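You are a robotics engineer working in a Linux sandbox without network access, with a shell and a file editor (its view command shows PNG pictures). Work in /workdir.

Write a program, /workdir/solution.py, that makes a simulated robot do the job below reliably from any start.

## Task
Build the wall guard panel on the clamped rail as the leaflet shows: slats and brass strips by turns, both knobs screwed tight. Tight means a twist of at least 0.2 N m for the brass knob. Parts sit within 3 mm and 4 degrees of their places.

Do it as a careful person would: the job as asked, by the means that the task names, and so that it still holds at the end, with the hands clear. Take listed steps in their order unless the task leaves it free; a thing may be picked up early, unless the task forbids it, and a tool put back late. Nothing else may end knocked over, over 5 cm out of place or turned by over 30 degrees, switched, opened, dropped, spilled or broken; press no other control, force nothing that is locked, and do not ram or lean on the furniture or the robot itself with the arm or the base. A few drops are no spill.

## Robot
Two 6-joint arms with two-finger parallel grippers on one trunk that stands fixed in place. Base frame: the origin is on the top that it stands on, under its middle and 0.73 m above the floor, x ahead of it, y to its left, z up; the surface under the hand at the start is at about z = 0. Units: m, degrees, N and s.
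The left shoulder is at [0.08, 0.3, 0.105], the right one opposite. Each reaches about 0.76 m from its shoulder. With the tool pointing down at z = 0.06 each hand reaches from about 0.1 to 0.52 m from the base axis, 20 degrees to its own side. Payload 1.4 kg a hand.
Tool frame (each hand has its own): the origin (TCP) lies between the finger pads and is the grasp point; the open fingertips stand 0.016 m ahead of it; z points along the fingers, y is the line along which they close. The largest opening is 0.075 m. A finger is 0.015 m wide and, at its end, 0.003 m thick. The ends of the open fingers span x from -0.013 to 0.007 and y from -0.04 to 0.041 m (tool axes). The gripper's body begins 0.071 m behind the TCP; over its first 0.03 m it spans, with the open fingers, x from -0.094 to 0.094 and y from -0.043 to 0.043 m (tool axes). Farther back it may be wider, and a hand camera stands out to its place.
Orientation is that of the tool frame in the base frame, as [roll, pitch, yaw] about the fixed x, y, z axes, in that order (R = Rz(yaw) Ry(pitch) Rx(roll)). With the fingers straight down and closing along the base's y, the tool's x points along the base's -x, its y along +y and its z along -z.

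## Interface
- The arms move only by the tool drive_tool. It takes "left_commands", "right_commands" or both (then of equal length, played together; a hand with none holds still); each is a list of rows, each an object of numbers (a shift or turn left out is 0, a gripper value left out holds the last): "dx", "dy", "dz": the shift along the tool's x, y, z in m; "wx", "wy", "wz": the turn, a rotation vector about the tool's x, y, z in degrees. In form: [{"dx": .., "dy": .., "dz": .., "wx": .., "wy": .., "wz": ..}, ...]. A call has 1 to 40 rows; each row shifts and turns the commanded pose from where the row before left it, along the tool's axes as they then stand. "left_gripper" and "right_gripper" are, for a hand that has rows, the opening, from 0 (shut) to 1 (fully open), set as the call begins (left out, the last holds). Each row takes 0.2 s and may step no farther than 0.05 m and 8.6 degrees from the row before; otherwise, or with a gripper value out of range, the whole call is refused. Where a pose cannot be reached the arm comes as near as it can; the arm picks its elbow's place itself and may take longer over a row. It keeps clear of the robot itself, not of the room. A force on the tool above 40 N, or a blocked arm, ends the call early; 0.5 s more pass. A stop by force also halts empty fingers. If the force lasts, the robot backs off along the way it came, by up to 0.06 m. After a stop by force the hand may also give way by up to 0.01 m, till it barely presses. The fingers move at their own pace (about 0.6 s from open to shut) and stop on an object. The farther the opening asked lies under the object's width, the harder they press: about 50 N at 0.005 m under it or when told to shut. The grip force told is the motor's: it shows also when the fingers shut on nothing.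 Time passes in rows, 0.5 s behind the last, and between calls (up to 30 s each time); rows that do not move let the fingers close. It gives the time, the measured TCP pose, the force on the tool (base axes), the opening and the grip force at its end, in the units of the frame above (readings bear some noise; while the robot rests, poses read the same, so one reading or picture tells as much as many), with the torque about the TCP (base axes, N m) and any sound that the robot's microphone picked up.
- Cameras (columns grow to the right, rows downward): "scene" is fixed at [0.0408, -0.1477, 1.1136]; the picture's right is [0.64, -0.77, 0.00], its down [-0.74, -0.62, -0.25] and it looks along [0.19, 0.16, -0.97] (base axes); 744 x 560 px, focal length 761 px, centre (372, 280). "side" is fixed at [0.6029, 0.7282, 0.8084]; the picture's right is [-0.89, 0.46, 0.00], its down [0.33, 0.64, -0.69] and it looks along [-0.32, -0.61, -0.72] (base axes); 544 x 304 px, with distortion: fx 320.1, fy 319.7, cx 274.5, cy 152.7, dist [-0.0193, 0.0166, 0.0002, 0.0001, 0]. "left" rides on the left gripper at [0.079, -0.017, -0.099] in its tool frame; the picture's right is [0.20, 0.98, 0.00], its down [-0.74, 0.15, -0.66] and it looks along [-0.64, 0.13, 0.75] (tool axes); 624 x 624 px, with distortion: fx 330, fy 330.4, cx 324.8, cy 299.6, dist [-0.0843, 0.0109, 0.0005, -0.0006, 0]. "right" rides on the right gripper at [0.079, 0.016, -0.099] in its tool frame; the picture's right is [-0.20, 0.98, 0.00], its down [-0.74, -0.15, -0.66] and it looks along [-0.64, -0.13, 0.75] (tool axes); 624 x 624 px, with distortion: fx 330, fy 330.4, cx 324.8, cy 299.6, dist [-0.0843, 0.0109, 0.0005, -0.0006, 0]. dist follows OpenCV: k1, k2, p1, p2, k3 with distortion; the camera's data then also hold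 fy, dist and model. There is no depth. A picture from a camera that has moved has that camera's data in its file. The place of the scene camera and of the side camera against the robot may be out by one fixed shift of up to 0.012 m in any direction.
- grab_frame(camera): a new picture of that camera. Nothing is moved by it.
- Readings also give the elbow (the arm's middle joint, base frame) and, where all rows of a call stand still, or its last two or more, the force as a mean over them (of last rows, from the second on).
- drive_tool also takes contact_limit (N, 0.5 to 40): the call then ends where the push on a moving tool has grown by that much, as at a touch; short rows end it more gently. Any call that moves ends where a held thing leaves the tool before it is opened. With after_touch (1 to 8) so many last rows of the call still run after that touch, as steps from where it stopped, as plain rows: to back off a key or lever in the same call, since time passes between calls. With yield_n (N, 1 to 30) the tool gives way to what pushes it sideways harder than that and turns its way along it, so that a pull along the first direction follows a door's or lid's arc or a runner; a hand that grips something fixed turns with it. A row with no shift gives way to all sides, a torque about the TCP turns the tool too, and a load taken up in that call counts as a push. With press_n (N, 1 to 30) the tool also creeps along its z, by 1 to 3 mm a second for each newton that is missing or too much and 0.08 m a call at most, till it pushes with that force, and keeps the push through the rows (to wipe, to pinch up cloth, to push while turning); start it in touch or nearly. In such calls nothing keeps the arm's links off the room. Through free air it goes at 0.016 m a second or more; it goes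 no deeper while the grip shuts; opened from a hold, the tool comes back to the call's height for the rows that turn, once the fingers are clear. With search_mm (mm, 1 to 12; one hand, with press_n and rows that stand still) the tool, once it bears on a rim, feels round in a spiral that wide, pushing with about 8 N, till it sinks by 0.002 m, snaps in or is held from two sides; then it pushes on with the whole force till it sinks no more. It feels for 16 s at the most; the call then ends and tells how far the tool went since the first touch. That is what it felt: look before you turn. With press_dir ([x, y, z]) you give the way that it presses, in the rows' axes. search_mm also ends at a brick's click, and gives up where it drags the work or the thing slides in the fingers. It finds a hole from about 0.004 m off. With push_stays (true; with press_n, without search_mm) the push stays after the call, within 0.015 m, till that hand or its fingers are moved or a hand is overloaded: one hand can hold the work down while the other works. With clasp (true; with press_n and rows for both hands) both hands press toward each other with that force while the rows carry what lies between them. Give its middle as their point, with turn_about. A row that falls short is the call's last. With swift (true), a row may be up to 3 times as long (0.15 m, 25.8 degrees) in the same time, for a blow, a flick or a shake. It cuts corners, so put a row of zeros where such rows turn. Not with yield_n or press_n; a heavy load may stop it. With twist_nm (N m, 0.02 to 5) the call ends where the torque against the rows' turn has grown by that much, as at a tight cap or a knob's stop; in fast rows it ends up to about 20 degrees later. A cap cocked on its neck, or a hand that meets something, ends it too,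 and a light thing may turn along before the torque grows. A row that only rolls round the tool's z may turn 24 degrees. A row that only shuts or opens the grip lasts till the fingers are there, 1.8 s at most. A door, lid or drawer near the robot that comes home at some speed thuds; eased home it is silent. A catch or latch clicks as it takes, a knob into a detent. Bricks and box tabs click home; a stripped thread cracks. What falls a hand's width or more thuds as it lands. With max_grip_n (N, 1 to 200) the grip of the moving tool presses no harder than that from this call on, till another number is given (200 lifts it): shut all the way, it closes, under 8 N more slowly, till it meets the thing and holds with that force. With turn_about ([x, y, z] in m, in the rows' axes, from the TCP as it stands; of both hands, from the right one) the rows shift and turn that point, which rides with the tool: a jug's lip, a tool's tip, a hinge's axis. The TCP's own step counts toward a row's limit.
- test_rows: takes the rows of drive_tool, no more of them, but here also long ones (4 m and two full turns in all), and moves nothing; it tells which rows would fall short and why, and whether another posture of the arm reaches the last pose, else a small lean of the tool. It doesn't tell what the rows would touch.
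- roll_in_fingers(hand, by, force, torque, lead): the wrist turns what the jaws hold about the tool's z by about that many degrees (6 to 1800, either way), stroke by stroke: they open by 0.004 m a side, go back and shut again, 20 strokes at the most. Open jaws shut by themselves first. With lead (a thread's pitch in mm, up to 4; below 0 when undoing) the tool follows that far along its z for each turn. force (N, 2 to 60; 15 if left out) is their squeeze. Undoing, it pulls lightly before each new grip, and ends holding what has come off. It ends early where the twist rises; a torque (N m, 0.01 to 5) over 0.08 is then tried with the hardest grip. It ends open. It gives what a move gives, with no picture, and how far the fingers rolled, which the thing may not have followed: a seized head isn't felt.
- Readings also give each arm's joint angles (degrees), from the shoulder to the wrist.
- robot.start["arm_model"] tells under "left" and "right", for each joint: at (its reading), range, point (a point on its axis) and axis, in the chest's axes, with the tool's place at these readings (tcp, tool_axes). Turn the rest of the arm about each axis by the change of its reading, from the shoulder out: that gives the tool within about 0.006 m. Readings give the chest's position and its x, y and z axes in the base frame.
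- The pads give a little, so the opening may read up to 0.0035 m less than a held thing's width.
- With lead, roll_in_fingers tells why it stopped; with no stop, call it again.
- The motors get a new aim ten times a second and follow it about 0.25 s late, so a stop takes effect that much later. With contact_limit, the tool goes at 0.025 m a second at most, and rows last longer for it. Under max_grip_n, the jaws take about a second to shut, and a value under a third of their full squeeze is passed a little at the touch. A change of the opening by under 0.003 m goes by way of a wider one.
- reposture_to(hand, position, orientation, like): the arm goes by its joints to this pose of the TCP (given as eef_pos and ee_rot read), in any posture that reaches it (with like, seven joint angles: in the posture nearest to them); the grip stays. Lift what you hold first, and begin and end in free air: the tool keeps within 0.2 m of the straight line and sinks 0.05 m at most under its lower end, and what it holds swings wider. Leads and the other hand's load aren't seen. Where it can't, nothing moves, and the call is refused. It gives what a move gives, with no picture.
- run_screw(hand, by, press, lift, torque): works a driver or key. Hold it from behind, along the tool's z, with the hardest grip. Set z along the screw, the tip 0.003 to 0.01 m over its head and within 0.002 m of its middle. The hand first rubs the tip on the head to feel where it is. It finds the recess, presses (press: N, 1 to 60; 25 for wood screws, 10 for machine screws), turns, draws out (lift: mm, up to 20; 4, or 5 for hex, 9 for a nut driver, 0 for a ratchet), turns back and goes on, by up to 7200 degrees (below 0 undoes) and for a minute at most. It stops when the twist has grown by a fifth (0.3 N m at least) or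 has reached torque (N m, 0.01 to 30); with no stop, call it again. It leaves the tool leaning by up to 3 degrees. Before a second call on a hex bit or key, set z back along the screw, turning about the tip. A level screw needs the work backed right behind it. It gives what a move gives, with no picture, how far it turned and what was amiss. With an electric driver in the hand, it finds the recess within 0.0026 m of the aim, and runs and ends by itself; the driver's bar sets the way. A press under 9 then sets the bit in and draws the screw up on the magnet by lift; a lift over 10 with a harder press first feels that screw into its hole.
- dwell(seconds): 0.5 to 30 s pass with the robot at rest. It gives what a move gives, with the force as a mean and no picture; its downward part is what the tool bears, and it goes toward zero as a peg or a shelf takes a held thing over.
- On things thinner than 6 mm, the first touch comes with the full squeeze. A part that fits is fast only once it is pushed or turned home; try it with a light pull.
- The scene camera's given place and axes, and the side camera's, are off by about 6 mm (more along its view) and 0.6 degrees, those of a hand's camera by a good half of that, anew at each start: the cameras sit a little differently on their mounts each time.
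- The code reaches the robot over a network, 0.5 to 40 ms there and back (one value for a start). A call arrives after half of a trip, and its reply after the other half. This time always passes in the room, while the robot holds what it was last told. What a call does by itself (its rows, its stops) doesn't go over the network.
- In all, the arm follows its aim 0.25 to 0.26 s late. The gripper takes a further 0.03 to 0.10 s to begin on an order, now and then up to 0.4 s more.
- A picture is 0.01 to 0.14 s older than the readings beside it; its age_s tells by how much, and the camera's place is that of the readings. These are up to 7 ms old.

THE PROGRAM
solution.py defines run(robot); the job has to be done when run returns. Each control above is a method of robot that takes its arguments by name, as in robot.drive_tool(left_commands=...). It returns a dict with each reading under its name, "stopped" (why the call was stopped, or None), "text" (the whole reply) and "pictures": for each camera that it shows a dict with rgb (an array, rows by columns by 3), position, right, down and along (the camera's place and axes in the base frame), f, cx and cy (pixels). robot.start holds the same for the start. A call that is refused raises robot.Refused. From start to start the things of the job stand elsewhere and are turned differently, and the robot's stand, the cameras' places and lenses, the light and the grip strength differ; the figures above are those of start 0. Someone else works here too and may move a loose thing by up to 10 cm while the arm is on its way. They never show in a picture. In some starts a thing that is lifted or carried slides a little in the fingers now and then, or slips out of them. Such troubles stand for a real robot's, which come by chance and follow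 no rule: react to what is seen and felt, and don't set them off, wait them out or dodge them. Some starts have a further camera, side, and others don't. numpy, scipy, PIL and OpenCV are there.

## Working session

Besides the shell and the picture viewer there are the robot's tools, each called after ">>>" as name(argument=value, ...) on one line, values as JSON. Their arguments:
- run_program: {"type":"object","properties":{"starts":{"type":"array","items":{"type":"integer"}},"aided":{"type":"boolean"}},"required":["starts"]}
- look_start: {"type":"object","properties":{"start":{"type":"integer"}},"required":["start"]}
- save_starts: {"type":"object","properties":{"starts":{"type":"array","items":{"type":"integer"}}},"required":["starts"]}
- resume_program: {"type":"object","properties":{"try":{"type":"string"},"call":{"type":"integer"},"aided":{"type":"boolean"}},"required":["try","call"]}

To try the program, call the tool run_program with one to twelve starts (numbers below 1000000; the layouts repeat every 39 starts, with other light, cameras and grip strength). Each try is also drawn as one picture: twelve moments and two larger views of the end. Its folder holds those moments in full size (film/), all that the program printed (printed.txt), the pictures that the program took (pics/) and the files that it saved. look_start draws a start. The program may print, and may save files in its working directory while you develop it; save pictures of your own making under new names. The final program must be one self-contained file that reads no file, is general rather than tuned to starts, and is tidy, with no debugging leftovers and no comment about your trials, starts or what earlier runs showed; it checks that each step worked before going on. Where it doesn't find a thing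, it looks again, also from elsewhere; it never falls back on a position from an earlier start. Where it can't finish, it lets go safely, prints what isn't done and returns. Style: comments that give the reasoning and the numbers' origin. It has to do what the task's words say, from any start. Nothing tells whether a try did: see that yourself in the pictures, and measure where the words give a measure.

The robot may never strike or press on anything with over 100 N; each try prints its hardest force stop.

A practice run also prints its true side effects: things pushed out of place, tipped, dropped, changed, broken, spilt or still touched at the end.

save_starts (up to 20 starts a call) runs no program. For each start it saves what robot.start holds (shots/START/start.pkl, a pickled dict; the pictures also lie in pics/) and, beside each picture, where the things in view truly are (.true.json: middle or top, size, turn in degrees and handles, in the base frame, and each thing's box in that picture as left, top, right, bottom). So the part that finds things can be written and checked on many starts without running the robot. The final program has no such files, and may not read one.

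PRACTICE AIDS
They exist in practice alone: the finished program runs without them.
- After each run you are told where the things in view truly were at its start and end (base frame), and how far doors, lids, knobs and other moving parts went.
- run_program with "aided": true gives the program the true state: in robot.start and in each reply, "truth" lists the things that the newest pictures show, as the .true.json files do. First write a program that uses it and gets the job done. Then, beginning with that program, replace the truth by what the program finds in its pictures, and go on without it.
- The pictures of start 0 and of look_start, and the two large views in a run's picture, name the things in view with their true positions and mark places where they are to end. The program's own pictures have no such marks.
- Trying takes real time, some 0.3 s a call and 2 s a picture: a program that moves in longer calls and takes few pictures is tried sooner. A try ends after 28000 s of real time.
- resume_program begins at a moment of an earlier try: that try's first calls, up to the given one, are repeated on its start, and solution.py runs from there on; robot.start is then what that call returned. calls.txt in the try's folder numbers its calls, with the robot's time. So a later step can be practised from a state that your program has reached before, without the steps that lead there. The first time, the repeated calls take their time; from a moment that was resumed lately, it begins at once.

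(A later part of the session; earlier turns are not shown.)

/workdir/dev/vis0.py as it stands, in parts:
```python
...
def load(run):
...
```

```bash
cd /workdir; cat dev/kin.py dev/geo.py dev/exp.py
```

```text
import numpy as np, pickle
from scipy.spatial.transform import Rotation as Rot
def rotv(v): return Rot.from_rotvec(v).as_matrix()
def logR(R): return Rot.from_matrix(R).as_rotvec()
def pose(R,p):
    T=np.eye(4);T[:3,:3]=R;T[:3,3]=p;return T
def inv(T): return pose(T[:3,:3].T,-T[:3,:3].T@T[:3,3])
def axrot(a,t):
    K=np.array([[0,-a[2],a[1]],[a[2],0,-a[0]],[-a[1],a[0],0]])
    return np.eye(3)+np.sin(t)*K+(1-np.cos(t))*K@K
class Chain:
    def __init__(s,start,side):
        m=start['arm_model'][side]; k=[0,1,3,4,5,6]
        c=np.array(start['chest position'])
        s.q0=np.radians(np.array(m['at'])[k]); s.lim=np.radians(np.array(m['range'])[k])
        s.pt=np.array(m['point'])[k]+c; a=np.array(m['axis'])[k]; s.ax=a/np.linalg.norm(a,axis=1)[:,None]
        U,_,V=np.linalg.svd(np.array(m['tool_axes']).T)
        s.T0=pose(U@V,np.array(m['tcp'])+c)
    def fk(s,q,full=False):
        R=np.eye(3);p=np.zeros(3);A=[];P=[]
        for i in range(6):
            A.append(R@s.ax[i]);P.append(R@s.pt[i]+p)
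            Ri=axrot(s.ax[i],q[i]-s.q0[i]); p=p+R@(s.pt[i]-Ri@s.pt[i]); R=R@Ri
        T=pose(R,p)@s.T0
        return (T,np.array(A),np.array(P)) if full else T
    def ik(s,T,q=None,it=40):
        q=s.q0.copy() if q is None else q.copy()
        for _ in range(it):
            F,A,P=s.fk(q,True)
            e=np.r_[T[:3,3]-F[:3,3],0.2*logR(T[:3,:3]@F[:3,:3].T)]
            if np.abs(e).max()<1e-6: return q
            J=np.vstack([np.cross(A,F[:3,3]-P).T,0.2*A.T])
            d=np.linalg.solve(J.T@J+1e-5*np.eye(6),J.T@e)
            q=q+d*min(1,0.5/np.abs(d).max())
        return None
    def margin(s,q): return np.degrees(np.minimum(q-s.lim[:,0],s.lim[:,1]-q))
def toolR(az,tilt,roll=0):
    """fingers lean tilt deg from straight down toward azimuth az"""
    return Rot.from_euler('ZYZ',[az,180-tilt,roll],degrees=True).as_matrix()
if __name__=='__main__':
    np.set_printoptions(precision=1,suppress=True,linewidth=150)
    st=pickle.load(open('/workdir/shots/0/start.pkl','rb'))
    L=Chain(st,'left'); print(toolR(0,0))
    print('slat')
    for x in (0.315,0.365,0.415):
      for y in (0.04,0,-0.04,-0.1):
        out=[]
        for z in (0.035,0.08,0.13,0.195):
            best=None
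            for t in range(0,70):
                q=L.ik(pose(toolR(-90,t),[x,y,z]))
                if q is not None and L.margin(q).min()>3: best=t;break
            out.append(best)
        print(x,y,out,None if q is None else np.degrees(q))
    print('knob')
    for x in (0.315,0.365,0.415):
      for y in (0.18,0.13,0.08,-0.03):
        az=np.degrees(np.arctan2(y-0.3,x-0.06))
        for t in range(0,70):
            q=L.ik(pose(toolR(az,t),[x,y,0.21]))
            if q is not None and L.margin(q).min()>1: break
        print(x,y,t,np.degrees(q))
R0=np.diag([-1.,1,-1])
LIM=np.radians([[-148,173],[-88,118],[2,175],[-88,88],[2,178],[-118,118]])
def aik(T,s):
    R=T[...,:3,:3]; W=T[...,:3,3]-0.1663*R[...,2]-0.044*R[...,0]-[0.06,0.3*s,0.105]
    az=np.arctan2(W[...,1],W[...,0]); c,n=np.cos(az)[...,None],np.sin(az)[...,None]
    M=R*[-1,1,-1]; M0=c*M[...,0,:]+n*M[...,1,:]; M1=c*M[...,1,:]-n*M[...,0,:]
    th=np.arctan2(M0[...,2],M[...,2,2]); a=-np.arcsin(np.clip(M1[...,2],-1,1)); b=np.arctan2(M1[...,0],M1[...,1])
    r=np.hypot(W[...,0],W[...,1])-0.02+0.074*np.sin(th); z=W[...,2]+0.074*np.cos(th)
    L1,L2=0.264,np.hypot(0.245,0.06); k=(r*r+z*z-L1*L1-L2*L2)/(2*L1*L2)
    e=np.arccos(np.where(np.abs(k)<=1,k,np.nan)); q2=np.arctan2(r,z)-np.arctan2(L2*np.sin(e),L1+L2*np.cos(e)); q3=e+np.arctan2(0.06,0.245)
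    return np.stack([-s*az,q2,q3,th+np.pi-q2-q3,np.pi/2+s*a,s*b],-1)
def amargin(q): return np.nan_to_num(np.degrees(np.minimum(q-LIM[:,0],LIM[:,1]-q)).min(-1),nan=-99)
import os; os.environ['OMP_NUM_THREADS']=os.environ['OPENBLAS_NUM_THREADS']='1'
import numpy as np, cv2
from scipy.spatial import ConvexHull
from kin import *
cv2.setNumThreads(1)
PLAIN,TEAK,BRASS,TAN,STEEL,DARK,HOLE=range(7)
WARM=np.array([0,1,1,0.3,0,0,0.2])

class Hull:
    def __init__(s,verts,mat,edges=True):
        h=ConvexHull(verts); s.verts=np.asarray(verts,float)[h.vertices]; s.mat=mat
        s.planes=h.equations[np.unique(h.equations.round(6)+0.0,axis=0,return_index=True)[1]]
        on=np.abs(s.verts@s.planes[:,:3].T+s.planes[:,3])<1e-6
        i,j=np.nonzero(np.triu(on.astype(int)@on.T>=2,1))
        s.edges=np.stack([s.verts[i],s.verts[j]],1) if edges else np.zeros((0,2,3))
    def hit(s,o,D):
        den=D@s.planes[:,:3].T; num=-(s.planes[:,:3]@o+s.planes[:,3])
        t=num/np.where(np.abs(den)<1e-12,1e-12,den)
        tin=np.where(den<=-1e-12,t,-np.inf); k=tin.argmax(1); tin=tin.max(1)
        ok=(tin<np.where(den>-1e-12,t,np.inf).min(1))&(tin>0)
        return np.where(ok,tin,np.inf),s.planes[k,:3]
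    def outline(s,o): return s.edges
def box(x0,x1,y0,y1,z0,z1,mat,edges=True):
    return Hull([[x,y,z] for x in(x0,x1) for y in(y0,y1) for z in(z0,z1)],mat,edges)
class Cyl:
    def __init__(s,x,y,r,z0,z1,mat):
        s.c=np.array([x,y]);s.r=r;s.z=(z0,z1);s.mat=mat
        s.verts=np.array([[x+a*r,y+b*r,z] for a in(-1,1) for b in(-1,1) for z in s.z])
        a=np.linspace(0,2*np.pi,17); ring=s.c+r*1.0129*np.c_[np.cos(a),np.sin(a)]
        s.rims=np.concatenate([np.stack([np.c_[ring[:-1],np.full(16,z)],np.c_[ring[1:],np.full(16,z)]],1) for z in s.z])
    def hit(s,o,D):
        p=o[:2]-s.c; a=(D[:,:2]**2).sum(1)+1e-12; b=D[:,:2]@p; disc=b*b-a*(p@p-s.r**2)
        root=np.sqrt(np.maximum(disc,0)); t0=(-b-root)/a; t1=(-b+root)/a
        dz=np.where(np.abs(D[:,2])<1e-9,1e-9,D[:,2]); za=(s.z[0]-o[2])/dz; zb=(s.z[1]-o[2])/dz
        cap=np.minimum(za,zb); tin=np.maximum(t0,cap)
        ok=(disc>0)&(tin<np.minimum(t1,np.maximum(za,zb)))&(tin>0)
        n=np.where((cap>t0)[:,None],np.c_[0*dz,0*dz,-np.sign(dz)],np.c_[(p+t0[:,None]*D[:,:2])/s.r,0*dz])
        return np.where(ok,tin,np.inf),n
    def outline(s,o):
        p=o[:2]-s.c; d=np.linalg.norm(p)
        if d<=s.r*1.05 or s.z[1]-s.z[0]<0.002: return s.rims
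        a=np.arctan2(p[1],p[0])+np.array([-1,1])*np.arccos(s.r/d); e=s.c+s.r*np.c_[np.cos(a),np.sin(a)]
        return np.concatenate([s.rims,np.stack([np.c_[e,[s.z[0]]*2],np.c_[e,[s.z[1]]*2]],1)])
def apply(T,X): return X@T[:3,:3].T+T[:3,3]
class Body:
    def __init__(s,name,pieces,T): s.name=name;s.pieces=pieces;s.T=T
class View:
    def __init__(s,p,rgb,T):
        s.T=T; s.f=np.array([p['f'],p.get('fy',p['f'])]); s.c=np.array([p['cx'],p['cy']],float)-0.5
        s.dist=np.array(p.get('dist',[0]*5),float); s.rgb=rgb; s.h,s.w=rgb.shape[:2]; s.mask=None
    @property
    def img(s): return cv2.GaussianBlur(s.rgb.astype('f4'),(0,0),0.7)
    def pixel(s,C):
        z=np.maximum(C[...,2],1e-3); x=C[...,0]/z;y=C[...,1]/z;d=s.dist
        r=np.minimum(x*x+y*y,3);k=1+d[0]*r+d[1]*r*r
        return np.stack([x*k+2*d[2]*x*y+d[3]*(r+2*x*x),y*k+d[2]*(r+2*y*y)+2*d[3]*x*y],-1)*s.f+s.c
    def project(s,X): return s.pixel(apply(inv(s.T),X))
    def ray(s,uv):
        xy=cv2.undistortPoints(np.asarray(uv,float).reshape(-1,1,2),np.array([[s.f[0],0,s.c[0]],[0,s.f[1],s.c[1]],[0,0,1]]),s.dist)[:,0]
        return np.c_[xy,np.ones(len(xy))]
    def inside(s,uv,m=3): return (uv[...,0]>m)&(uv[...,0]<s.w-1-m)&(uv[...,1]>m)&(uv[...,1]<s.h-1-m)
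def cast(view,bodies,xy):
    """xy: rays as (x/z, y/z)"""
    D=np.c_[xy,np.ones(len(xy))]; Dw=D@view.T[:3,:3].T
    depth=np.where(Dw[:,2]<-1e-6,-view.T[2,3]/np.minimum(Dw[:,2],-1e-6),50.); mat=np.zeros(len(D),int)
    nor=np.tile([0,0,1.],(len(D),1)); who=np.full(len(D),-1)
    for k,b in enumerate(bodies):
        A=inv(b.T)@view.T; Ai=inv(A)
        for pc in b.pieces:
            V=apply(Ai,pc.verts)
            if V[:,2].max()<0.005: continue
            if V[:,2].min()>0.005:
                V=V[:,:2]/V[:,2:]; lo=V.min(0);hi=V.max(0)
                i=np.nonzero((xy[:,0]>lo[0])&(xy[:,0]<hi[0])&(xy[:,1]>lo[1])&(xy[:,1]<hi[1]))[0]
                if not len(i): continue
            else: i=np.arange(len(D))
            t,n=pc.hit(A[:3,3],D[i]@A[:3,:3].T); near=t<depth[i]; i=i[near]
            depth[i]=t[near];mat[i]=pc.mat;nor[i]=n[near]@b.T[:3,:3].T;who[i]=k
    return depth,mat,nor,who
def edge_points(view,bodies,world,step=5):
    """visible edge samples of bodies"""
    out=[]
    for k,b in enumerate(bodies):
        A=inv(view.T)@b.T; o=inv(A)[:3,3]
        Es=[pc.outline(o) for pc in b.pieces]; pid=np.repeat(np.arange(len(Es)),[len(e) for e in Es]); E=np.concatenate(Es)
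        if not len(E): continue
        C=apply(A,E); z=np.maximum(C[...,2:],0.03)
        px=np.linalg.norm(np.diff(C[...,:2]/z,axis=1)[:,0],axis=1)*view.f[0]
        n=np.where((px>1.5)&(C[...,2].max(1)>0.02),np.clip(np.round(px/step),1,200),0).astype(int)
        e=np.repeat(np.arange(len(E)),n); u=(np.arange(n.sum())-np.repeat(np.cumsum(n)-n,n)+0.5)/n[e]
        za,zb=z[e,0,0],z[e,1,0]; u=u*za/(u*za+(1-u)*zb)
        d=E[e,1]-E[e,0]; X=E[e,0]+u[:,None]*d
        out.append((X,apply(A,X),d@A[:3,:3].T,np.full(len(X),k),pid[e]))
    if not out: return None
    X,C,d,who,pid=(np.concatenate(a) for a in zip(*out))
    uv=view.pixel(C); ok=(C[:,2]>0.02)&view.inside(uv)
    if view.mask is not None:
        ij=np.clip(uv,0,[view.w-1,view.h-1]).round().astype(int); ok&=~view.mask[ij[:,1],ij[:,0]]
    X,C,d,who,pid,uv=(a[ok] for a in(X,C,d,who,pid,uv))
    if not len(X): return None
    xy=C[:,:2]/C[:,2:]; t=d[:,:2]-xy*d[:,2:]; nx=np.c_[-t[:,1],t[:,0]]/np.linalg.norm(t,axis=1)[:,None]
    eps=0.8/view.f[0]; N=len(X)
    dep,mat,nor,hit=(a.reshape(2,N,*a.shape[1:]) for a in cast(view,world,np.r_[xy-eps*nx,xy+eps*nx]))
    own=np.array([world.index(b) for b in bodies])[who]
    tol=0.0005+C[:,2]*eps*5
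    ok=(dep.min(0)>C[:,2]-tol)&((hit==own)&(np.abs(dep-C[:,2])<tol)).any(0)
    ok&=(mat[0]!=mat[1])|((nor[0]*nor[1]).sum(1)<0.8)|(np.abs(dep[0]-dep[1])>2*tol)|(hit[0]!=hit[1])
    t=view.pixel(C+1e-3*d)-uv; n=np.c_[-t[:,1],t[:,0]]/np.linalg.norm(t,axis=1)[:,None]
    return dict(X=X[ok],who=who[ok],pid=pid[ok],uv=uv[ok],n=n[ok],mat=mat[:,ok])
def profiles(view,S,w,img=None):
    t=np.arange(-w-1,w+1.01,0.5,dtype='f4'); img=view.img if img is None else img
    P=(S['uv'][:,None]+t[None,:,None]*S['n'][:,None]).astype('f4'); al=(1.5*S['n'][:,None,::-1]*[1,-1]).astype('f4')
    c=sum(cv2.remap(img,P+k*al,None,cv2.INTER_LINEAR,borderMode=cv2.BORDER_REPLICATE) for k in(-1,0,1))/3
    g=c[:,4:]-c[:,:-4]; lum=cv2.blur(c.sum(2),(9,1))[:,2:-2]/3+12
    dl=np.abs(g.mean(2))/lum; dw=(g[...,0]-g[...,2])/lum; dh=(g[...,1]-0.5*(g[...,0]+g[...,2]))/lum
    sign=np.sign(np.round(WARM[S['mat'][1]]-WARM[S['mat'][0]]))[:,None]
    mag=np.sqrt(0.25*dl**2+dw**2+2*dh**2)
    ratio=(c[...,0]-c[...,2])/(c.mean(2)+12); dr=ratio[:,4:]-ratio[:,:-4]
    s=np.where(sign!=0,mag*np.clip(sign*dr/0.08,0,1),np.sqrt(dl**2+dw**2+2*dh**2)*0.8)
    return s
def peaks(s,w):
    a,b,c=s[:,:-2],s[:,1:-1],s[:,2:]
    pk=(b>a)&(b>=c)&(b>0.035)
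    t=np.arange(1,s.shape[1]-1)*0.5-w+0.25*(a-c)/np.minimum(a-2*b+c,-1e-6)*pk
    q=np.where(pk,b/(b+0.12)*(b/(s.max(1,keepdims=True)+1e-6))**0.5,0)
    k=np.argsort(-q,1)[:,:5]
    return np.take_along_axis(t,k,1),np.take_along_axis(q,k,1)
def slopes(view,Xw,n):
    """pixels along n per world twist (rotation about the origin, shift) of the points"""
    C=apply(inv(view.T),Xw); uv=view.pixel(C)
    g=np.stack([((view.pixel(C+1e-5*e)-uv)*n).sum(1)/1e-5 for e in np.eye(3)],1)@view.T[:3,:3].T
    return uv,g
def draw(view,S,k=2,res=None,im=None):
    if im is None: im=cv2.resize((255*(view.rgb[...,::-1]/255.)**0.7).astype('u1'),None,fx=k,fy=k,interpolation=cv2.INTER_CUBIC)
    if S is not None:
      for i,p in enumerate(S['uv']):
        cv2.circle(im,tuple(int(a) for a in ((p+0.5)*k-0.5)*8),8,(0,255,0) if res is None or res[i] else (255,0,255),-1,cv2.LINE_AA,3)
    return im
import sys; sys.path.insert(0,'/workdir/dev')
import numpy as np, pickle, time
from kin import *
np.set_printoptions(precision=4,suppress=True,linewidth=170)
K=[0,1,3,4,5,6]
class Bot:
    def __init__(s,robot):
        s.r=robot; s.last=robot.start; s.log=[]; s.n=0
        s.ch={a:Chain(robot.start,a) for a in('left','right')}
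        s.cmd={a:s.T(a) for a in s.ch}
    def T(s,a): return pose(Rot.from_euler('xyz',s.last[a+'_ee_rot'],degrees=True).as_matrix(),s.last[a+'_eef_pos'])
    def q(s,a): return np.radians(np.array(s.last[a+'_joint angles'])[K])
    def call(s,name,**kw):
        r=getattr(s.r,name)(**kw); s.n+=1
        if 'time' in r: s.last=r
        s.log.append(dict(n=s.n,name=name,kw=kw,rep={k:v for k,v in r.items() if k!='pictures'},last={k:v for k,v in s.last.items() if k!='pictures'},cmd=dict(s.cmd),
            pics={c:{k:v for k,v in p.items() if k!='rgb'} for c,p in r.get('pictures',{}).items()}))
        for k in r:
            if 'reach' in k: print('   !',k,r[k])
        if r['stopped']: print('   STOP',r['stopped'])
        return r
    def save(s): pickle.dump(s.log,open('log.pkl','wb'))
    def rows(s,a,Ts):
        out=[];c=s.cmd[a]
        for T in Ts:
            D=inv(c)@T; w=np.degrees(logR(D[:3,:3])); c=T
            out.append(dict(zip(('dx','dy','dz','wx','wy','wz'),map(float,np.r_[D[:3,3],w]))))
        s.cmd[a]=c
        return out
    def path(s,a,Ts,**kw):
        for i in range(0,len(Ts),40):
            r=s.call('drive_tool',**{a+'_commands':s.rows(a,Ts[i:i+40])},**kw)
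            if r['stopped']: s.cmd[a]=s.T(a); break
        return r
    def line(s,a,T,step=0.03,ang=7,hold=2,**kw):
        c=s.cmd[a]; w=logR(c[:3,:3].T@T[:3,:3]); d=T[:3,3]-c[:3,3]
        n=int(max(1,np.ceil(np.linalg.norm(d)/step),np.ceil(np.degrees(np.linalg.norm(w))/ang)))
        return s.path(a,[pose(c[:3,:3]@rotv(w*k/n),c[:3,3]+d*k/n) for k in range(1,n+1)]+[T]*hold,**kw)
    def jmove(s,a,q,hold=2,**kw):
        ch=s.ch[a]; q0=ch.ik(s.cmd[a],s.q(a)); n=1
        while True:
            Ts=[ch.fk(q0+(q-q0)*k/n) for k in range(n+1)]
            if all(np.linalg.norm(A[:3,3]-B[:3,3])<0.04 and np.degrees(np.linalg.norm(logR(A[:3,:3].T@B[:3,:3])))<8 for A,B in zip(Ts,Ts[1:])): break
            n+=1
        return s.path(a,Ts[1:]+[Ts[-1]]*hold,**kw)
    def err(s,a):
        T=s.T(a);c=s.cmd[a]
        return np.round(np.r_[(T[:3,3]-c[:3,3])*1e3,np.degrees(logR(T[:3,:3]@c[:3,:3].T))],1)
    def pic(s,c): return s.call('grab_frame',camera=c)['pictures'][c]
```

```bash
cd /workdir; cat dev/vis0.py dev/m1.py dev/m2.py dev/m3.py dev/m4.py dev/e2.py
```

```text
import sys; sys.path.insert(0,'/workdir/dev')
import numpy as np, cv2, pickle, glob, json
from kin import *
np.set_printoptions(precision=4,suppress=True,linewidth=170)
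def load(run):
    log=pickle.load(open(run+'/log.pkl','rb'))
    fs=[f for f in sorted(glob.glob(run+'/pics/*.png')) if not f.split('/')[-1].startswith('000')]
    out=[]
    for e in log:
        for c,p in e['pics'].items():
            f=fs[len(out)]; assert c in f
            out.append(dict(p,cam=c,file=f,last=e['last'],truth=e['rep'].get('truth')))
    return out
def camT(p):
    R=np.array([p['right'],p['down'],p['along']]).T; U,_,V=np.linalg.svd(R)
    return pose(U@V,p['position'])
def Kd(p): return np.array([[p['f'],0,p['cx']],[0,p.get('fy',p['f']),p['cy']],[0,0,1]]),np.array(p.get('dist',[0]*5),float)
def proj(p,T,X):
    C=(np.atleast_2d(X)-T[:3,3])@T[:3,:3]; K,d=Kd(p)
    x=C[:,0]/C[:,2];y=C[:,1]/C[:,2];r=x*x+y*y;k=1+d[0]*r+d[1]*r*r
    u=x*k+2*d[2]*x*y+d[3]*(r+2*x*x);v=y*k+d[2]*(r+2*y*y)+2*d[3]*x*y
    return np.c_[u*K[0,0]+K[0,2],v*K[1,1]+K[1,2]]
from geo import *
from vis0 import load,camT
import pickle,json,glob,time
from scipy.optimize import least_squares
def truth(start):
    T={}
    for f in sorted(glob.glob(f'/workdir/shots/{start}/pics/*.true.json')):
        for t in json.load(open(f))['things']: T[(t['name'],tuple(t['centre']))]=t
    return list(T.values())
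def Rz(d): return rotv([0,0,np.radians(d)])
def cbox(a,b,c,m): return box(-a/2,a/2,-b/2,b/2,-c/2,c/2,m)
if __name__=='__main__':
    run='/workdir/runs/004_start36'; sfm=pickle.load(open(run+'/sfm.pkl','rb'))
    P=[p for p in load(run) if p['cam'] in('left','right')]
    m=cv2.imread('/workdir/tmp/mask.png',0)==0; masks={'left':m[:,:624],'right':m[:,624:]}
    W=[Body(t['name'],[cbox(*t['size'],BRASS if 'brass' in t['name'] else TEAK)],pose(Rz(t['yaw']),t['centre'])) for t in truth(36) if 'knob' not in t['name'] and 'nut' not in t['name']]
    W.append(Body('base',[box(-.02,.02,-.15,.15,0,.02,TEAK),Cyl(0,.13,.004,.02,.2,BRASS),Cyl(0,-.13,.004,.02,.2,BRASS)],pose(np.eye(3),[.375,0,0])))
    ims=[]
    for i in(1,4,15,20):
        p=P[i]; v=View(p,cv2.imread(p['file'])[...,::-1],sfm[p['file']]); v.mask=masks[p['cam']]
        t=time.time();S=edge_points(v,W,W);print(time.time()-t,len(S['X']))
        ims.append(draw(v,S,1.4)[:640])
    cv2.imwrite('/workdir/tmp/a.png',np.vstack([np.hstack(ims[:2]),np.hstack(ims[2:])]))
from m1 import *
G=dict(bw=.02,bl=.15,bh=.02,ry=.13,rr=.004,rh=.2, sw=.0175,si=.015,sy0=.108,sy1=.146,sh=.026,
  hx=-.11,hw=.018,hl=.13,hh=.006,hy=0., tw=.016,tl=.15,th=.009,ty=.13,tr=.005, gw=.006,gd=.010,ox=-.006,orr=.005, kr=.0135,kh=.004,
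  cy=.07,cw=.012,cx=.045,ch=.002, rx=-.02,rdx=.075,rw=.008,ry0=.195,ry1=.365,rz=.006)
def shapes(g):
    class O:pass
    o=O();o.__dict__.update(g);g=o
    base=[box(-g.bw,g.bw,-g.bl,g.bl,0,g.bh,TEAK)]
    for s in(1,-1):
        base+=[Cyl(0,s*g.ry,g.rr,g.bh,g.rh,BRASS)]
        base+=[box(k*g.si,k*g.sw,s*g.sy0,s*g.sy1,g.bh,g.sh,BRASS) for k in(1,-1)]+[box(-g.si,g.si,s*(g.sy1-g.sw+g.si),s*g.sy1,g.bh,g.sh,BRASS)]
        base+=[box(k*g.bw,k*g.cx,s*g.cy-g.cw,s*g.cy+g.cw,0,g.ch,STEEL) for k in(1,-1)]
        base+=[box(g.rx+k*g.rdx-g.rw,g.rx+k*g.rdx+g.rw,s*g.ry0,s*g.ry1,0,g.rz,TAN) for k in(1,-1)]
    base+=[box(g.hx-g.hw,g.hx+g.hw,g.hy-g.hl,g.hy+g.hl,0,g.hh,TAN)]
    return {'base':base,'teak slat':[cbox(.228,.01,.018,TEAK)],'brass strip':[cbox(.228,.01,.012,BRASS)],
     'top rail':[cbox(.3,.032,.018,TEAK)]+[Cyl(s*g.ty,0,g.tr,-.00905,.00905,HOLE) for s in(1,-1)],
     'grooved stile':[box(-.018,g.gd,-.014,.014,-.076,.076,TEAK)]+[box(g.gd,.018,s*g.gw,s*.014,-.076,.076,TEAK) for s in(1,-1)]+[Cyl(g.ox,0,g.orr,-.07605,.07605,HOLE)],
     'brass knob':[Cyl(0,0,g.kr,-.01,g.kh,BRASS)]}
def ba(V,W,G,free,sched,wprior,cprior=(0.05,0.01)):
    names=list(free); nv,nw=len(V),len(W); n=6*(nv+nw)+len(names)
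    T0=[v.T.copy() for v in V]+[b.T.copy() for b in W]; G0=dict(G)
    for w,sig in sched:
        sh=shapes(G)
        for b in W:b.pieces=sh[b.name]
        dsh=[shapes({**G,k:G[k]+1e-4}) for k in names]
        obs=[]
        for i,v in enumerate(V):
            S=edge_points(v,W,W,4)
            if S is None or not len(S['X']): continue
            t,q=peaks(profiles(v,S,w),w); N=len(t); J=np.zeros((N,6+6*nw+len(names)))
            Xw=np.zeros((N,3))
            for k,b in enumerate(W): m=S['who']==k; Xw[m]=apply(b.T,S['X'][m])
            _,g=slopes(v,Xw,S['n']); J[:,:3]=-np.cross(Xw-v.T[:3,3],g);J[:,3:6]=-g
            for k,b in enumerate(W):
                m=np.nonzero(S['who']==k)[0]; J[m,6+6*k:12+6*k]=np.c_[np.cross(Xw[m]-b.T[:3,3],g[m]),g[m]]
                for pi,pc in enumerate(b.pieces):
                    mm=m[S['pid'][m]==pi]
                    if not len(mm):continue
                    lo,hi=pc.verts.min(0),pc.verts.max(0);u=(S['X'][mm]-lo)/(hi-lo)
                    for a,d in enumerate(dsh):
                        l2,h2=d[b.name][pi].verts.min(0),d[b.name][pi].verts.max(0)
                        if (l2==lo).all() and (h2==hi).all():continue
                        J[mm,6+6*nw+a]=(((l2+u*(h2-l2)-S['X'][mm])@b.T[:3,:3].T)*g[mm]).sum(1)/1e-4
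            obs.append((i,J,t,q,S))
        x=np.zeros(n); cur=[v.T for v in V]+[b.T for b in W]
        off=np.concatenate([np.r_[logR(A[:3,:3]@B[:3,:3].T),A[:3,3]-B[:3,3]] for A,B in zip(cur,T0)]+[[G[k]-G0[k] for k in names]])
        pw=1/np.concatenate([np.repeat(cprior,3)]*nv+wprior+[[0.003]*len(names)])**2
        for s in np.geomspace(sig,max(0.5,sig/4),10):
            H=np.diag(pw);r=-pw*(off+x)
            for i,J,t,q,S in obs:
                idx=np.r_[6*i:6*i+6,6*nv:n]; e=t-(J@x[idx])[:,None]; a=q*np.exp(-0.5*(e/s)**2); tot=a.sum(1)
                wt=tot/(tot+0.2)/(1+s*s)/3; em=(a*e).sum(1)/(tot+1e-9); S['ok']=(q*np.exp(-0.5*e**2)).max(1)>0.1
                H[np.ix_(idx,idx)]+=(J.T*wt)@J; r[idx]+=J.T@(wt*em)
            x+=np.linalg.solve(H,r)
        for k,o in enumerate(V+W): o.T=pose(rotv(x[6*k:6*k+3])@o.T[:3,:3],o.T[:3,3]+x[6*k+3:6*k+6])
        for a,k in enumerate(names):G[k]+=x[6*(nv+nw)+a]
        for i,J,t,q,S in obs:V[i].S=S
        print(w,sig,np.round([o[4]['ok'].mean() for o in obs],2))
    sd=np.sqrt(np.diag(np.linalg.inv(H)))[6*(nv+nw):]
    print({k:f'{G[k]*1e3:.2f}({s*1e3:.2f})' for k,s in zip(names,sd)})
def world(start,bx,by):
    sh=shapes(G)
    W=[Body(t['name'],sh[t['name']],pose(Rz(t['yaw']),t['centre'])) for t in truth(start) if t['name'] in sh]
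    pr=[np.array([1e-3,1e-3,2e-3 if b.T[2,3]in(.012,.015) else 1e-2,3e-4,3e-4,1e-4])/3 for b in W]
    W.append(Body('base',sh['base'],pose(np.eye(3),[bx,by,0])));pr.append(np.array([1e-4,1e-4,1e-2,.01,.01,1e-5]))
    return W,pr
if __name__=='__main__':
    run='/workdir/runs/004_start36'; sfm=pickle.load(open(run+'/sfm.pkl','rb'))
    P=[p for p in load(run) if p['cam'] in('left','right')]
    m=cv2.imread('/workdir/tmp/mask.png',0)==0; masks={'left':m[:,:624],'right':m[:,624:]}
    W,pr=world(36,.375,.035);V=[]
    for p in P:
        v=View(p,cv2.imread(p['file'])[...,::-1],sfm[p['file']]); v.mask=masks[p['cam']];V.append(v)
    ba(V,W,G,[],[(20,10),(14,6),(8,3)],pr)
    ba(V,W,G,G,[(10,4),(8,3),(6,2),(4,1)],pr)
    print(W[-1].T)
    pickle.dump((G,[v.T for v in V],[b.T for b in W]),open(run+'/ba.pkl','wb'))
    ims=[draw(V[i],V[i].S,1.4,V[i].S['ok'])[:640] for i in (1,4,15,20)]
    cv2.imwrite('/workdir/tmp/a.png',np.vstack([np.hstack(ims[:2]),np.hstack(ims[2:])]))
from m2 import *
run='/workdir/runs/004_start25'
G0=pickle.load(open('/workdir/runs/004_start36/ba.pkl','rb'))[0]; G.update(G0); G['si']=.0145;G['sw']=.017
P=[p for p in load(run) if p['cam'] in('left','right')]
W,pr=world(25,.425,.035);V=[]
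masks={}
for c in('left','right'):
    st=np.array([cv2.GaussianBlur(cv2.imread(p['file']),(0,0),1.5).max(2) for p in P if p['cam']==c])
    m=(np.percentile(st,85,axis=0)<75).astype('u1'); m[:220]=0
    masks[c]=cv2.dilate(cv2.morphologyEx(m,cv2.MORPH_CLOSE,np.ones((15,15))),np.ones((13,13)))>0
def coarse(v,W,w=36,rot=0.07):
    S=edge_points(v,W,W,10); s=profiles(v,S,w); s=s/(s+0.15); s=cv2.GaussianBlur(cv2.dilate(s,np.ones((1,5))),(13,1),3); s-=s.mean(1,keepdims=True)
    Xw=np.zeros((len(s),3))
    for k,b in enumerate(W): m=S['who']==k; Xw[m]=apply(b.T,S['X'][m])
    _,g=slopes(v,Xw,S['n']); J=-np.cross(Xw-v.T[:3,3],g)
    a=np.linspace(-rot,rot,21); H=np.stack(np.meshgrid(a,a,a[::2]*0.7),-1).reshape(-1,3)@v.T[:3,:3].T
    idx=np.clip(np.round((H@J.T+w)*2).astype(int),0,s.shape[1]-1)
    sc=s[np.arange(len(s)),idx].mean(1); v.T=pose(rotv(H[sc.argmax()])@v.T[:3,:3],v.T[:3,3])
for p in P:
    v=View(p,cv2.imread(p['file'])[...,::-1],camT(p)); v.mask=masks[p['cam']];V.append(v); coarse(v,W)
ba(V,W,G,[],[(14,6),(8,3)],pr)
ba(V,W,G,G,[(6,2),(4,1)],pr)
print(W[-1].T[:3,3])
pickle.dump((G,[v.T for v in V],[b.T for b in W]),open(run+'/ba.pkl','wb'))
from m1 import *
np.set_printoptions(precision=1,suppress=True,linewidth=200)
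K=[0,1,3,4,5,6]
def skew(v): return np.array([[0,-v[2],v[1]],[v[2],0,-v[0]],[-v[1],v[0],0]])
for s in(36,25):
  run=f'/workdir/runs/004_start{s}'; st=pickle.load(open(f'/workdir/shots/{s}/start.pkl','rb'))
  P=[p for p in load(run) if p['cam'] in('left','right')]; Ts=pickle.load(open(run+'/ba.pkl','rb'))[1]
  for a in('left','right'):
    ch=Chain(st,a); D=[]
    for p,T in zip(P,Ts):
        if p['cam']!=a: continue
        q=np.radians(np.array(p['last'][a+'_joint angles'])[K]); F,A,Pt=ch.fk(q,True); C=camT(p)
        e=np.r_[T[:3,3]-C[:3,3],logR(T[:3,:3]@C[:3,:3].T)]
        Jq=np.vstack([np.cross(A,C[:3,3]-Pt).T,A.T])
        Jc=np.zeros((6,6));Jc[:3,:3]=F[:3,:3];Jc[3:,3:]=F[:3,:3]
        Jb=np.eye(6);Jb[:3,3:]=-skew(C[:3,3]-Pt[0])
        ms=[(Pt[1]+Pt[2])/2,(Pt[2]+Pt[3])/2,Pt[3],Pt[4],(F@[0,0,-0.1,1])[:3]];mm=[1.4,1.0,.45,.4,.7];first=[1,2,3,4,5]
        tau=np.array([sum(A[j]@np.cross(m-Pt[j],[0,0,-9.81*w]) for m,w,f in zip(ms,mm,first) if f>=j) for j in range(6)])
        D.append(dict(e=e,q=q,off=Jq,cam=Jc,base=Jb,grav=Jq*tau,scale=Jq*(q-ch.q0),sgn=Jq*np.tanh(tau/0.05)))
    Wt=np.r_[[1/0.7e-3]*3,[1/2e-3]*3]
    SD=dict(off=[.03]*6,cam=[.004]*3+[.006]*3,base=[.01]*3+[.02]*3,grav=[.01]*6,scale=[.02]*6,sgn=[.005]*6)
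    for names in(['off','cam','base'],['off','cam','scale'],['off','cam','base','grav'],['off','cam','base','grav','scale']):
        J=np.vstack([Wt[:,None]*np.hstack([d[n] for n in names]) for d in D]); r=np.concatenate([Wt*d['e'] for d in D])
        sd=np.concatenate([SD[n] for n in names])
        w=np.ones(len(r))
        for it in range(10):
            x=np.linalg.solve((J.T*w)@J+np.diag(1/sd**2),J.T@(w*r)); R=((r-J@x).reshape(-1,6)); w=np.repeat(1/(1+(R**2).mean(1)/2),6)
        R=R/Wt; u=np.r_[[1e3]*3,[57.3]*3]
        print(s,a,'res',np.median(np.abs(R),0)*np.r_[[1e3]*3,[573]*3],*[f'{n}{v*(u if n in("cam","base") else 57.3)}' for n,v in zip(names,x.reshape(-1,6))])
from exp import *
CAM={'left':pose(np.array([[.2,-.74,-.64],[.98,.15,.13],[0,-.66,.75]]),[.079,-.017,-.099]),'right':pose(np.array([[-.2,-.74,-.64],[.98,-.15,-.13],[0,-.66,.75]]),[.079,.016,-.099])}
SG={'left':1,'right':-1}
def look(a,X,dist,want,zmin=0.19,row=-0.55):
    """joint angles that show X at that distance, seen along want, high in the picture"""
    d=CAM[a][:3,:3]@[0,row,1]; d/=np.linalg.norm(d); loc=CAM[a][:3,3]+dist*d
    R=Rot.random(200000,random_state=0).as_matrix(); T=np.tile(np.eye(4),(len(R),1,1)); T[:,:3,:3]=R; T[:,:3,3]=X-R@loc
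    q=aik(T,SG[a]); ok=(amargin(q)>4)&(T[:,2,3]>zmin)&(T[:,2,3]+R[:,2]@[.08,0,-.1]>zmin)
    c=-(R@d)@(np.array(want)/np.linalg.norm(want))+0.05*np.abs(q[:,4]-1.57)+0.02*np.abs(q[:,5]); i=np.where(ok,c,9).argmin()
    print(a,X,ok[i],np.degrees(q[i]).round(),T[i,:3,3],R[i]@d)
    return q[i]
def plan():
    return [('right',look('right',[.175,-.211,.152],.14,[0,0,-1],.2)),('right',look('right',[.114,-.14,.152],.14,[0,0,-1],.2)),
     ('right',look('right',[.375,-.093,.2],.13,[0,0,-1],.235)),('right',look('right',[.375,-.093,.2],.12,[1,0,-.3],.235)),
     ('left',look('left',[.375,.163,.2],.13,[0,0,-1],.235)),('left',look('left',[.375,.163,.2],.12,[1,0,-.3],.235)),
     ('left',look('left',[.307,.013,.01],.15,[1,-1,-1],.06)),('left',look('left',[.194,.16,.018],.15,[0,0,-1],.06))]
def run(robot):
    b=Bot(robot); home=np.radians([0,-10,80,85,90,0])
    for a in SG: b.jmove(a,home)
    for a,q in plan():
        q2=q.copy(); T=b.ch[a].fk(q); U=T.copy(); U[2,3]=0.3
        b.jmove(a,np.radians([np.degrees(q[0]),-10,75,85,np.degrees(q[4]),np.degrees(q[5])]))
        b.jmove(a,q,hold=3); b.pic(a)
        b.jmove(a,np.radians([np.degrees(q[0]),-10,75,85,np.degrees(q[4]),np.degrees(q[5])]))
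        b.jmove(a,home)
    b.jmove('left',np.radians([-20,-10,80,85,90,0]))
    for g in(0.66,0.33,0.0):
        b.path('left',[b.cmd['left']]*6,left_gripper=g); b.pic('left')
    b.path('left',[b.cmd['left']]*6,left_gripper=1.0)
    b.jmove('right',look('right',[.3,0.08,.38],.36,[0,1,0],.25))
    for q in([45,-10,75,60,90,0],[45,-10,75,60,90,90],[45,-10,75,60,90,-90]):
        b.jmove('left',np.radians(q),hold=3); b.pic('right')
    b.save()
if __name__=='__main__':
    st=pickle.load(open('/workdir/shots/36/start.pkl','rb'))
    for a in SG:
        q=np.radians([20,10,70,50,60,30]); print(np.degrees(aik(Chain(st,a).fk(q),SG[a])))
    plan(); look('right',[.3,0.08,.38],.36,[0,1,0],.25)
    for q in([45,-10,75,60,90,0],[45,-10,75,60,90,90],[45,-10,75,60,90,-90]): print(Chain(st,'left').fk(np.radians(q))[:3,3])
```

View /workdir/start0/pics/000_scene.png

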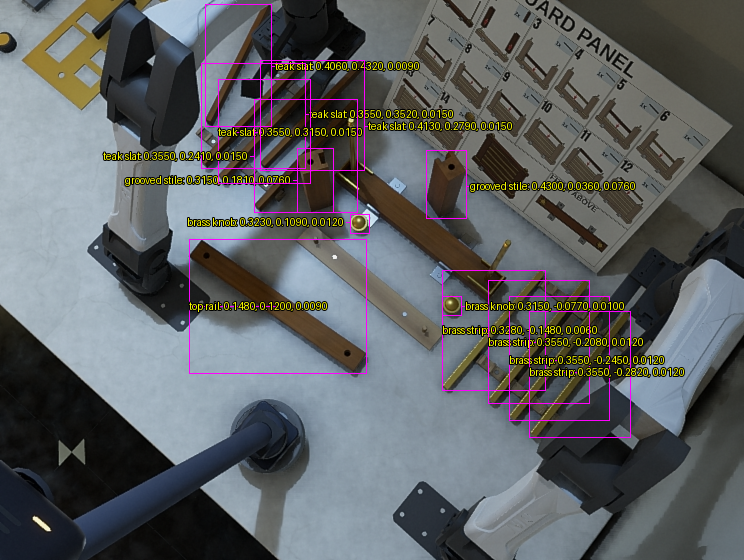

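```bash
cd /workdir; ls runs/004_start36 runs/004_start36/pics runs/005_start36/pics shots/3 shots/3/pics; python -c "
import pickle
for s in (36,25):
    G=pickle.load(open(f'runs/004_start{s}/ba.pkl','rb'))[0]; print({k:round(v*1e3,1) for k,v in G.items()})
"; cat shots/3/pics/000_scene.true.json | head -c 3000; cat tmp/list2.py tmp/list.py
```

```text
runs/004_start36:
ba.pkl
calls.txt
film
film.png
log.pkl
pics
printed.txt
sfm.pkl
solution.py

runs/004_start36/pics:
000_left.json
000_left.png
000_right.json
000_right.png
000_scene.json
000_scene.png
000_side.json
000_side.png
047_left.json
047_left.png
049_left.json
049_left.png
051_left.json
051_left.png
054_left.json
054_left.png
056_left.json
056_left.png
059_left.json
059_left.png
062_left.json
062_left.png
065_left.json
065_left.png
067_left.json
067_left.png
070_left.json
070_left.png
073_left.json
073_left.png
076_left.json
076_left.png
079_left.json
079_left.png
082_left.json
082_left.png
085_left.json
085_left.png
088_left.json
088_left.png
090_left.json
090_left.png
095_right.json
095_right.png
097_right.json
097_right.png
099_right.json
099_right.png
102_right.json
102_right.png
104_right.json
104_right.png
107_right.json
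107_right.png
109_right.json
109_right.png
112_right.json
112_right.png
114_right.json
114_right.png
116_right.json
116_right.png
119_right.json
119_right.png
121_right.json
121_right.png
124_right.json
124_right.png
126_right.json
126_right.png
129_right.json
129_right.png
131_right.json
131_right.png
133_right.json
133_right.png
136_scene.json
136_scene.png
137_side.json
137_side.png

runs/005_start36/pics:
000_left.json
000_left.png
000_right.json
000_right.png
000_scene.json
000_scene.png
000_side.json
000_side.png
006_right.json
006_right.png
012_right.json
012_right.png
019_right.json
019_right.png
025_right.json
025_right.png
032_left.json
032_left.png
038_left.json
038_left.png
045_left.json
045_left.png
051_left.json
051_left.png
057_left.json
057_left.png
060_left.json
060_left.png
062_left.json
062_left.png
067_right.json
067_right.png
070_right.json
070_right.png
073_right.json
073_right.png

shots/3:
pics
start.pkl

shots/3/pics:
000_left.json
000_left.png
000_left.true.json
000_right.json
000_right.png
000_right.true.json
000_scene.json
000_scene.png
000_scene.true.json
000_side.json
000_side.png
000_side.true.json
{'bw': np.float64(20.5), 'bl': np.float64(149.4), 'bh': np.float64(22.1), 'ry': np.float64(128.1), 'rr': np.float64(3.6), 'rh': np.float64(203.3), 'sw': np.float64(15.8), 'si': np.float64(15.8), 'sy0': np.float64(104.2), 'sy1': np.float64(146.7), 'sh': np.float64(33.4), 'hx': np.float64(-115.2), 'hw': np.float64(18.0), 'hl': np.float64(130.0), 'hh': np.float64(5.4), 'hy': np.float64(-0.0), 'tw': np.float64(16.0), 'tl': np.float64(150.0), 'th': np.float64(9.0), 'ty': np.float64(128.2), 'tr': np.float64(3.5), 'gw': np.float64(5.1), 'gd': np.float64(10.1), 'ox': np.float64(-3.1), 'orr': np.float64(4.0), 'kr': np.float64(12.6), 'kh': np.float64(2.8),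 'cy': np.float64(70.1), 'cw': np.float64(11.9), 'cx': np.float64(43.9), 'ch': np.float64(2.3), 'rx': np.float64(-19.9), 'rdx': np.float64(75.3), 'rw': np.float64(8.2), 'ry0': np.float64(192.5), 'ry1': np.float64(368.6), 'rz': np.float64(4.6)}
{'bw': np.float64(20.5), 'bl': np.float64(149.5), 'bh': np.float64(22.0), 'ry': np.float64(128.0), 'rr': np.float64(3.5), 'rh': np.float64(203.5), 'sw': np.float64(15.7), 'si': np.float64(15.7), 'sy0': np.float64(103.9), 'sy1': np.float64(146.9), 'sh': np.float64(33.3), 'hx': np.float64(-115.2), 'hw': np.float64(18.0), 'hl': np.float64(129.9), 'hh': np.float64(5.1), 'hy': np.float64(-0.0), 'tw': np.float64(16.0), 'tl': np.float64(150.0), 'th': np.float64(9.0), 'ty': np.float64(128.6), 'tr': np.float64(3.7), 'gw': np.float64(5.0), 'gd': np.float64(10.2), 'ox': np.float64(-2.9), 'orr': np.float64(2.7), 'kr': np.float64(12.9), 'kh': np.float64(3.0), 'cy': np.float64(70.4), 'cw': np.float64(12.0), 'cx': np.float64(44.3), 'ch': np.float64(1.7), 'rx': np.float64(-19.4), 'rdx': np.float64(75.4), 'rw': np.float64(8.7), 'ry0': np.float64(192.3), 'ry1': np.float64(369.5), 'rz': np.float64(1.2)}
{"time_s": 0.0, "things": [{"name": "grooved stile", "centre": [0.377, -0.033, 0.076], "size": [0.036, 0.028, 0.152], "yaw": -8.0, "tilt": 0, "foot_top_z": [0.0, 0.152], "box": [375, 215, 399, 273]}, {"name": "grooved stile", "centre": [0.527, 0.072, 0.055], "size": [0.036, 0.028, 0.152], "yaw": 99.0, "tilt": 59, "foot_top_z": [0.0, 0.11], "box": [258, 127, 328, 228]}, {"name": "teak slat", "centre": [0.492, 0.422, 0.009], "size": [0.228, 0.01, 0.018], "yaw": -1.0, "tilt": 0, "foot_top_z": [0.0, 0.018]}, {"name": "brass strip", "centre": [0.377, -0.19, 0.005], "size": [0.228, 0.01, 0.012], "yaw": 6.0, "tilt": 90, "foot_top_z": [0.0, 0.01], "box": [451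, 170, 517, 302]}, {"name": "teak slat", "centre": [0.405, 0.302, 0.015], "size": [0.228, 0.01, 0.018], "yaw": 0.0, "tilt": 0, "foot_top_z": [0.006, 0.024], "box": [158, 260, 189, 371]}, {"name": "brass strip", "centre": [0.38, -0.239, 0.012], "size": [0.228, 0.01, 0.012], "yaw": -1.0, "tilt": 0, "foot_top_z": [0.006, 0.018], "box": [488, 156, 538, 293]}, {"name": "teak slat", "centre": [0.405, 0.265, 0.015], "size": [0.228, 0.01, 0.018], "yaw": 0.0, "tilt": 0, "foot_top_z": [0.006, 0.024], "box": [182, 225, 213, 365]}, {"name": "brass strip", "centre": [0.405, -0.295, 0.012], "size": [0.228, 0.01, 0.012], "yaw": 0.0, "tilt": 0, "foot_top_z": [0.006, 0.018], "box": [534, 177, 569, 267]}, {"name": "teak slat", "centre": [0.405, 0.228, 0.015], "size": [0.228, 0.01, 0.018], "yaw": 0.0, "tilt": 0, "foot_top_z": [0.006, 0.024], "box": [197, 215, 238, 358]}, {"name": "brass strip", "centre": [0.405, -0.332, 0.012], "size": [0.228, 0.01, 0.012], "yaw": 0.0, "tilt": 0, "foot_top_z": [0.006, 0.018], "box": [546, 157, 592, 261]}, {"name": "teak slat", "centre": [0.407, 0.162, 0.009], "size": [0.228, 0.01, 0.018], "yaw": -4.0, "tilt": 0, "foot_top_z": [0.0, 0.018], "box": [243, 204, 275, 347]}, {"name": "brass strip", "centre": [0.434, -0.417, 0.006], "size": [0.228, 0.01, 0.012], "yaw": 25.0, "tilt": 0, "foot_top_z": [0.0, 0.012], "box": [598, 158, 625, 189]}, {"name": "top rail", "centre": [0.174, 0.055, 0.009], "size": [0.3, 0.032, 0.018], "yaw": -115.0, "tilt": 0, "foot_top_z": [0.0, 0.018], "box": [264, 374, 470, 429]}, {"name": "brass knob", "centre": [0.473, -0.042, 0.01], "size": [0.027, 0.027, 0.02], "yaw": -139.0, "tilt": 0, "foot_top_z": [0.0, 0.02], "box": [367, 193, 384, 211]}, {"name": "brass knob", "centre": [0.312, -0.077, 0.016], "size": [0.027, 0.027, 0.02], "yaw":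 -35.0, "tilt": 0, "foot_top_z": [0.006, 0.026], "box": [417, 280, 435, 299]}, {"name": "plate nut", "centre": [0.425, 0.465, 0.01], "size": [0.027, 0.027, 0.02], "yaw": 90.0, "tilt": 0, "foot_top_z": [0.0, 0.02], "box": [53, 305, 69, 324]}]}import json,glob,sys
for s in range(39):
    T={}
    for f in sorted(glob.glob(f'shots/{s}/pics/*.true.json')):
        for t in json.load(open(f))['things']:
            T[(t['name'],tuple(t['centre']))]=t
    print('==',s, {k[0] for k in T}-{'teak slat','brass strip','grooved stile','top rail','brass knob'})
    for nm in ['teak slat','brass strip']:
        L=sorted([t for k,t in T.items() if k[0]==nm],key=lambda t:abs(t['centre'][1]))
        print('  ',' | '.join(f"{t['centre'][0]*1e3:.0f},{t['centre'][1]*1e3:.0f},{t['centre'][2]*1e3:.0f} y{(t['yaw']+90)%180-90:.0f}"+(f" t{t['tilt']}" if t['tilt'] else '') for t in L))
import json,glob,sys
for s in range(40):
    T={}
    for f in sorted(glob.glob(f'shots/{s}/pics/*.true.json')):
        for t in json.load(open(f))['things']:
            T[(t['name'],tuple(t['centre']))]=t
    print('==',s,'side' if glob.glob(f'shots/{s}/pics/*side.png') else '', len(T))
    for nm in ['grooved stile','top rail','brass knob']:
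        print('  ',nm,' | '.join(f"{t['centre']} y{t['yaw']} t{t['tilt']}" for k,t in T.items() if k[0]==nm))
```

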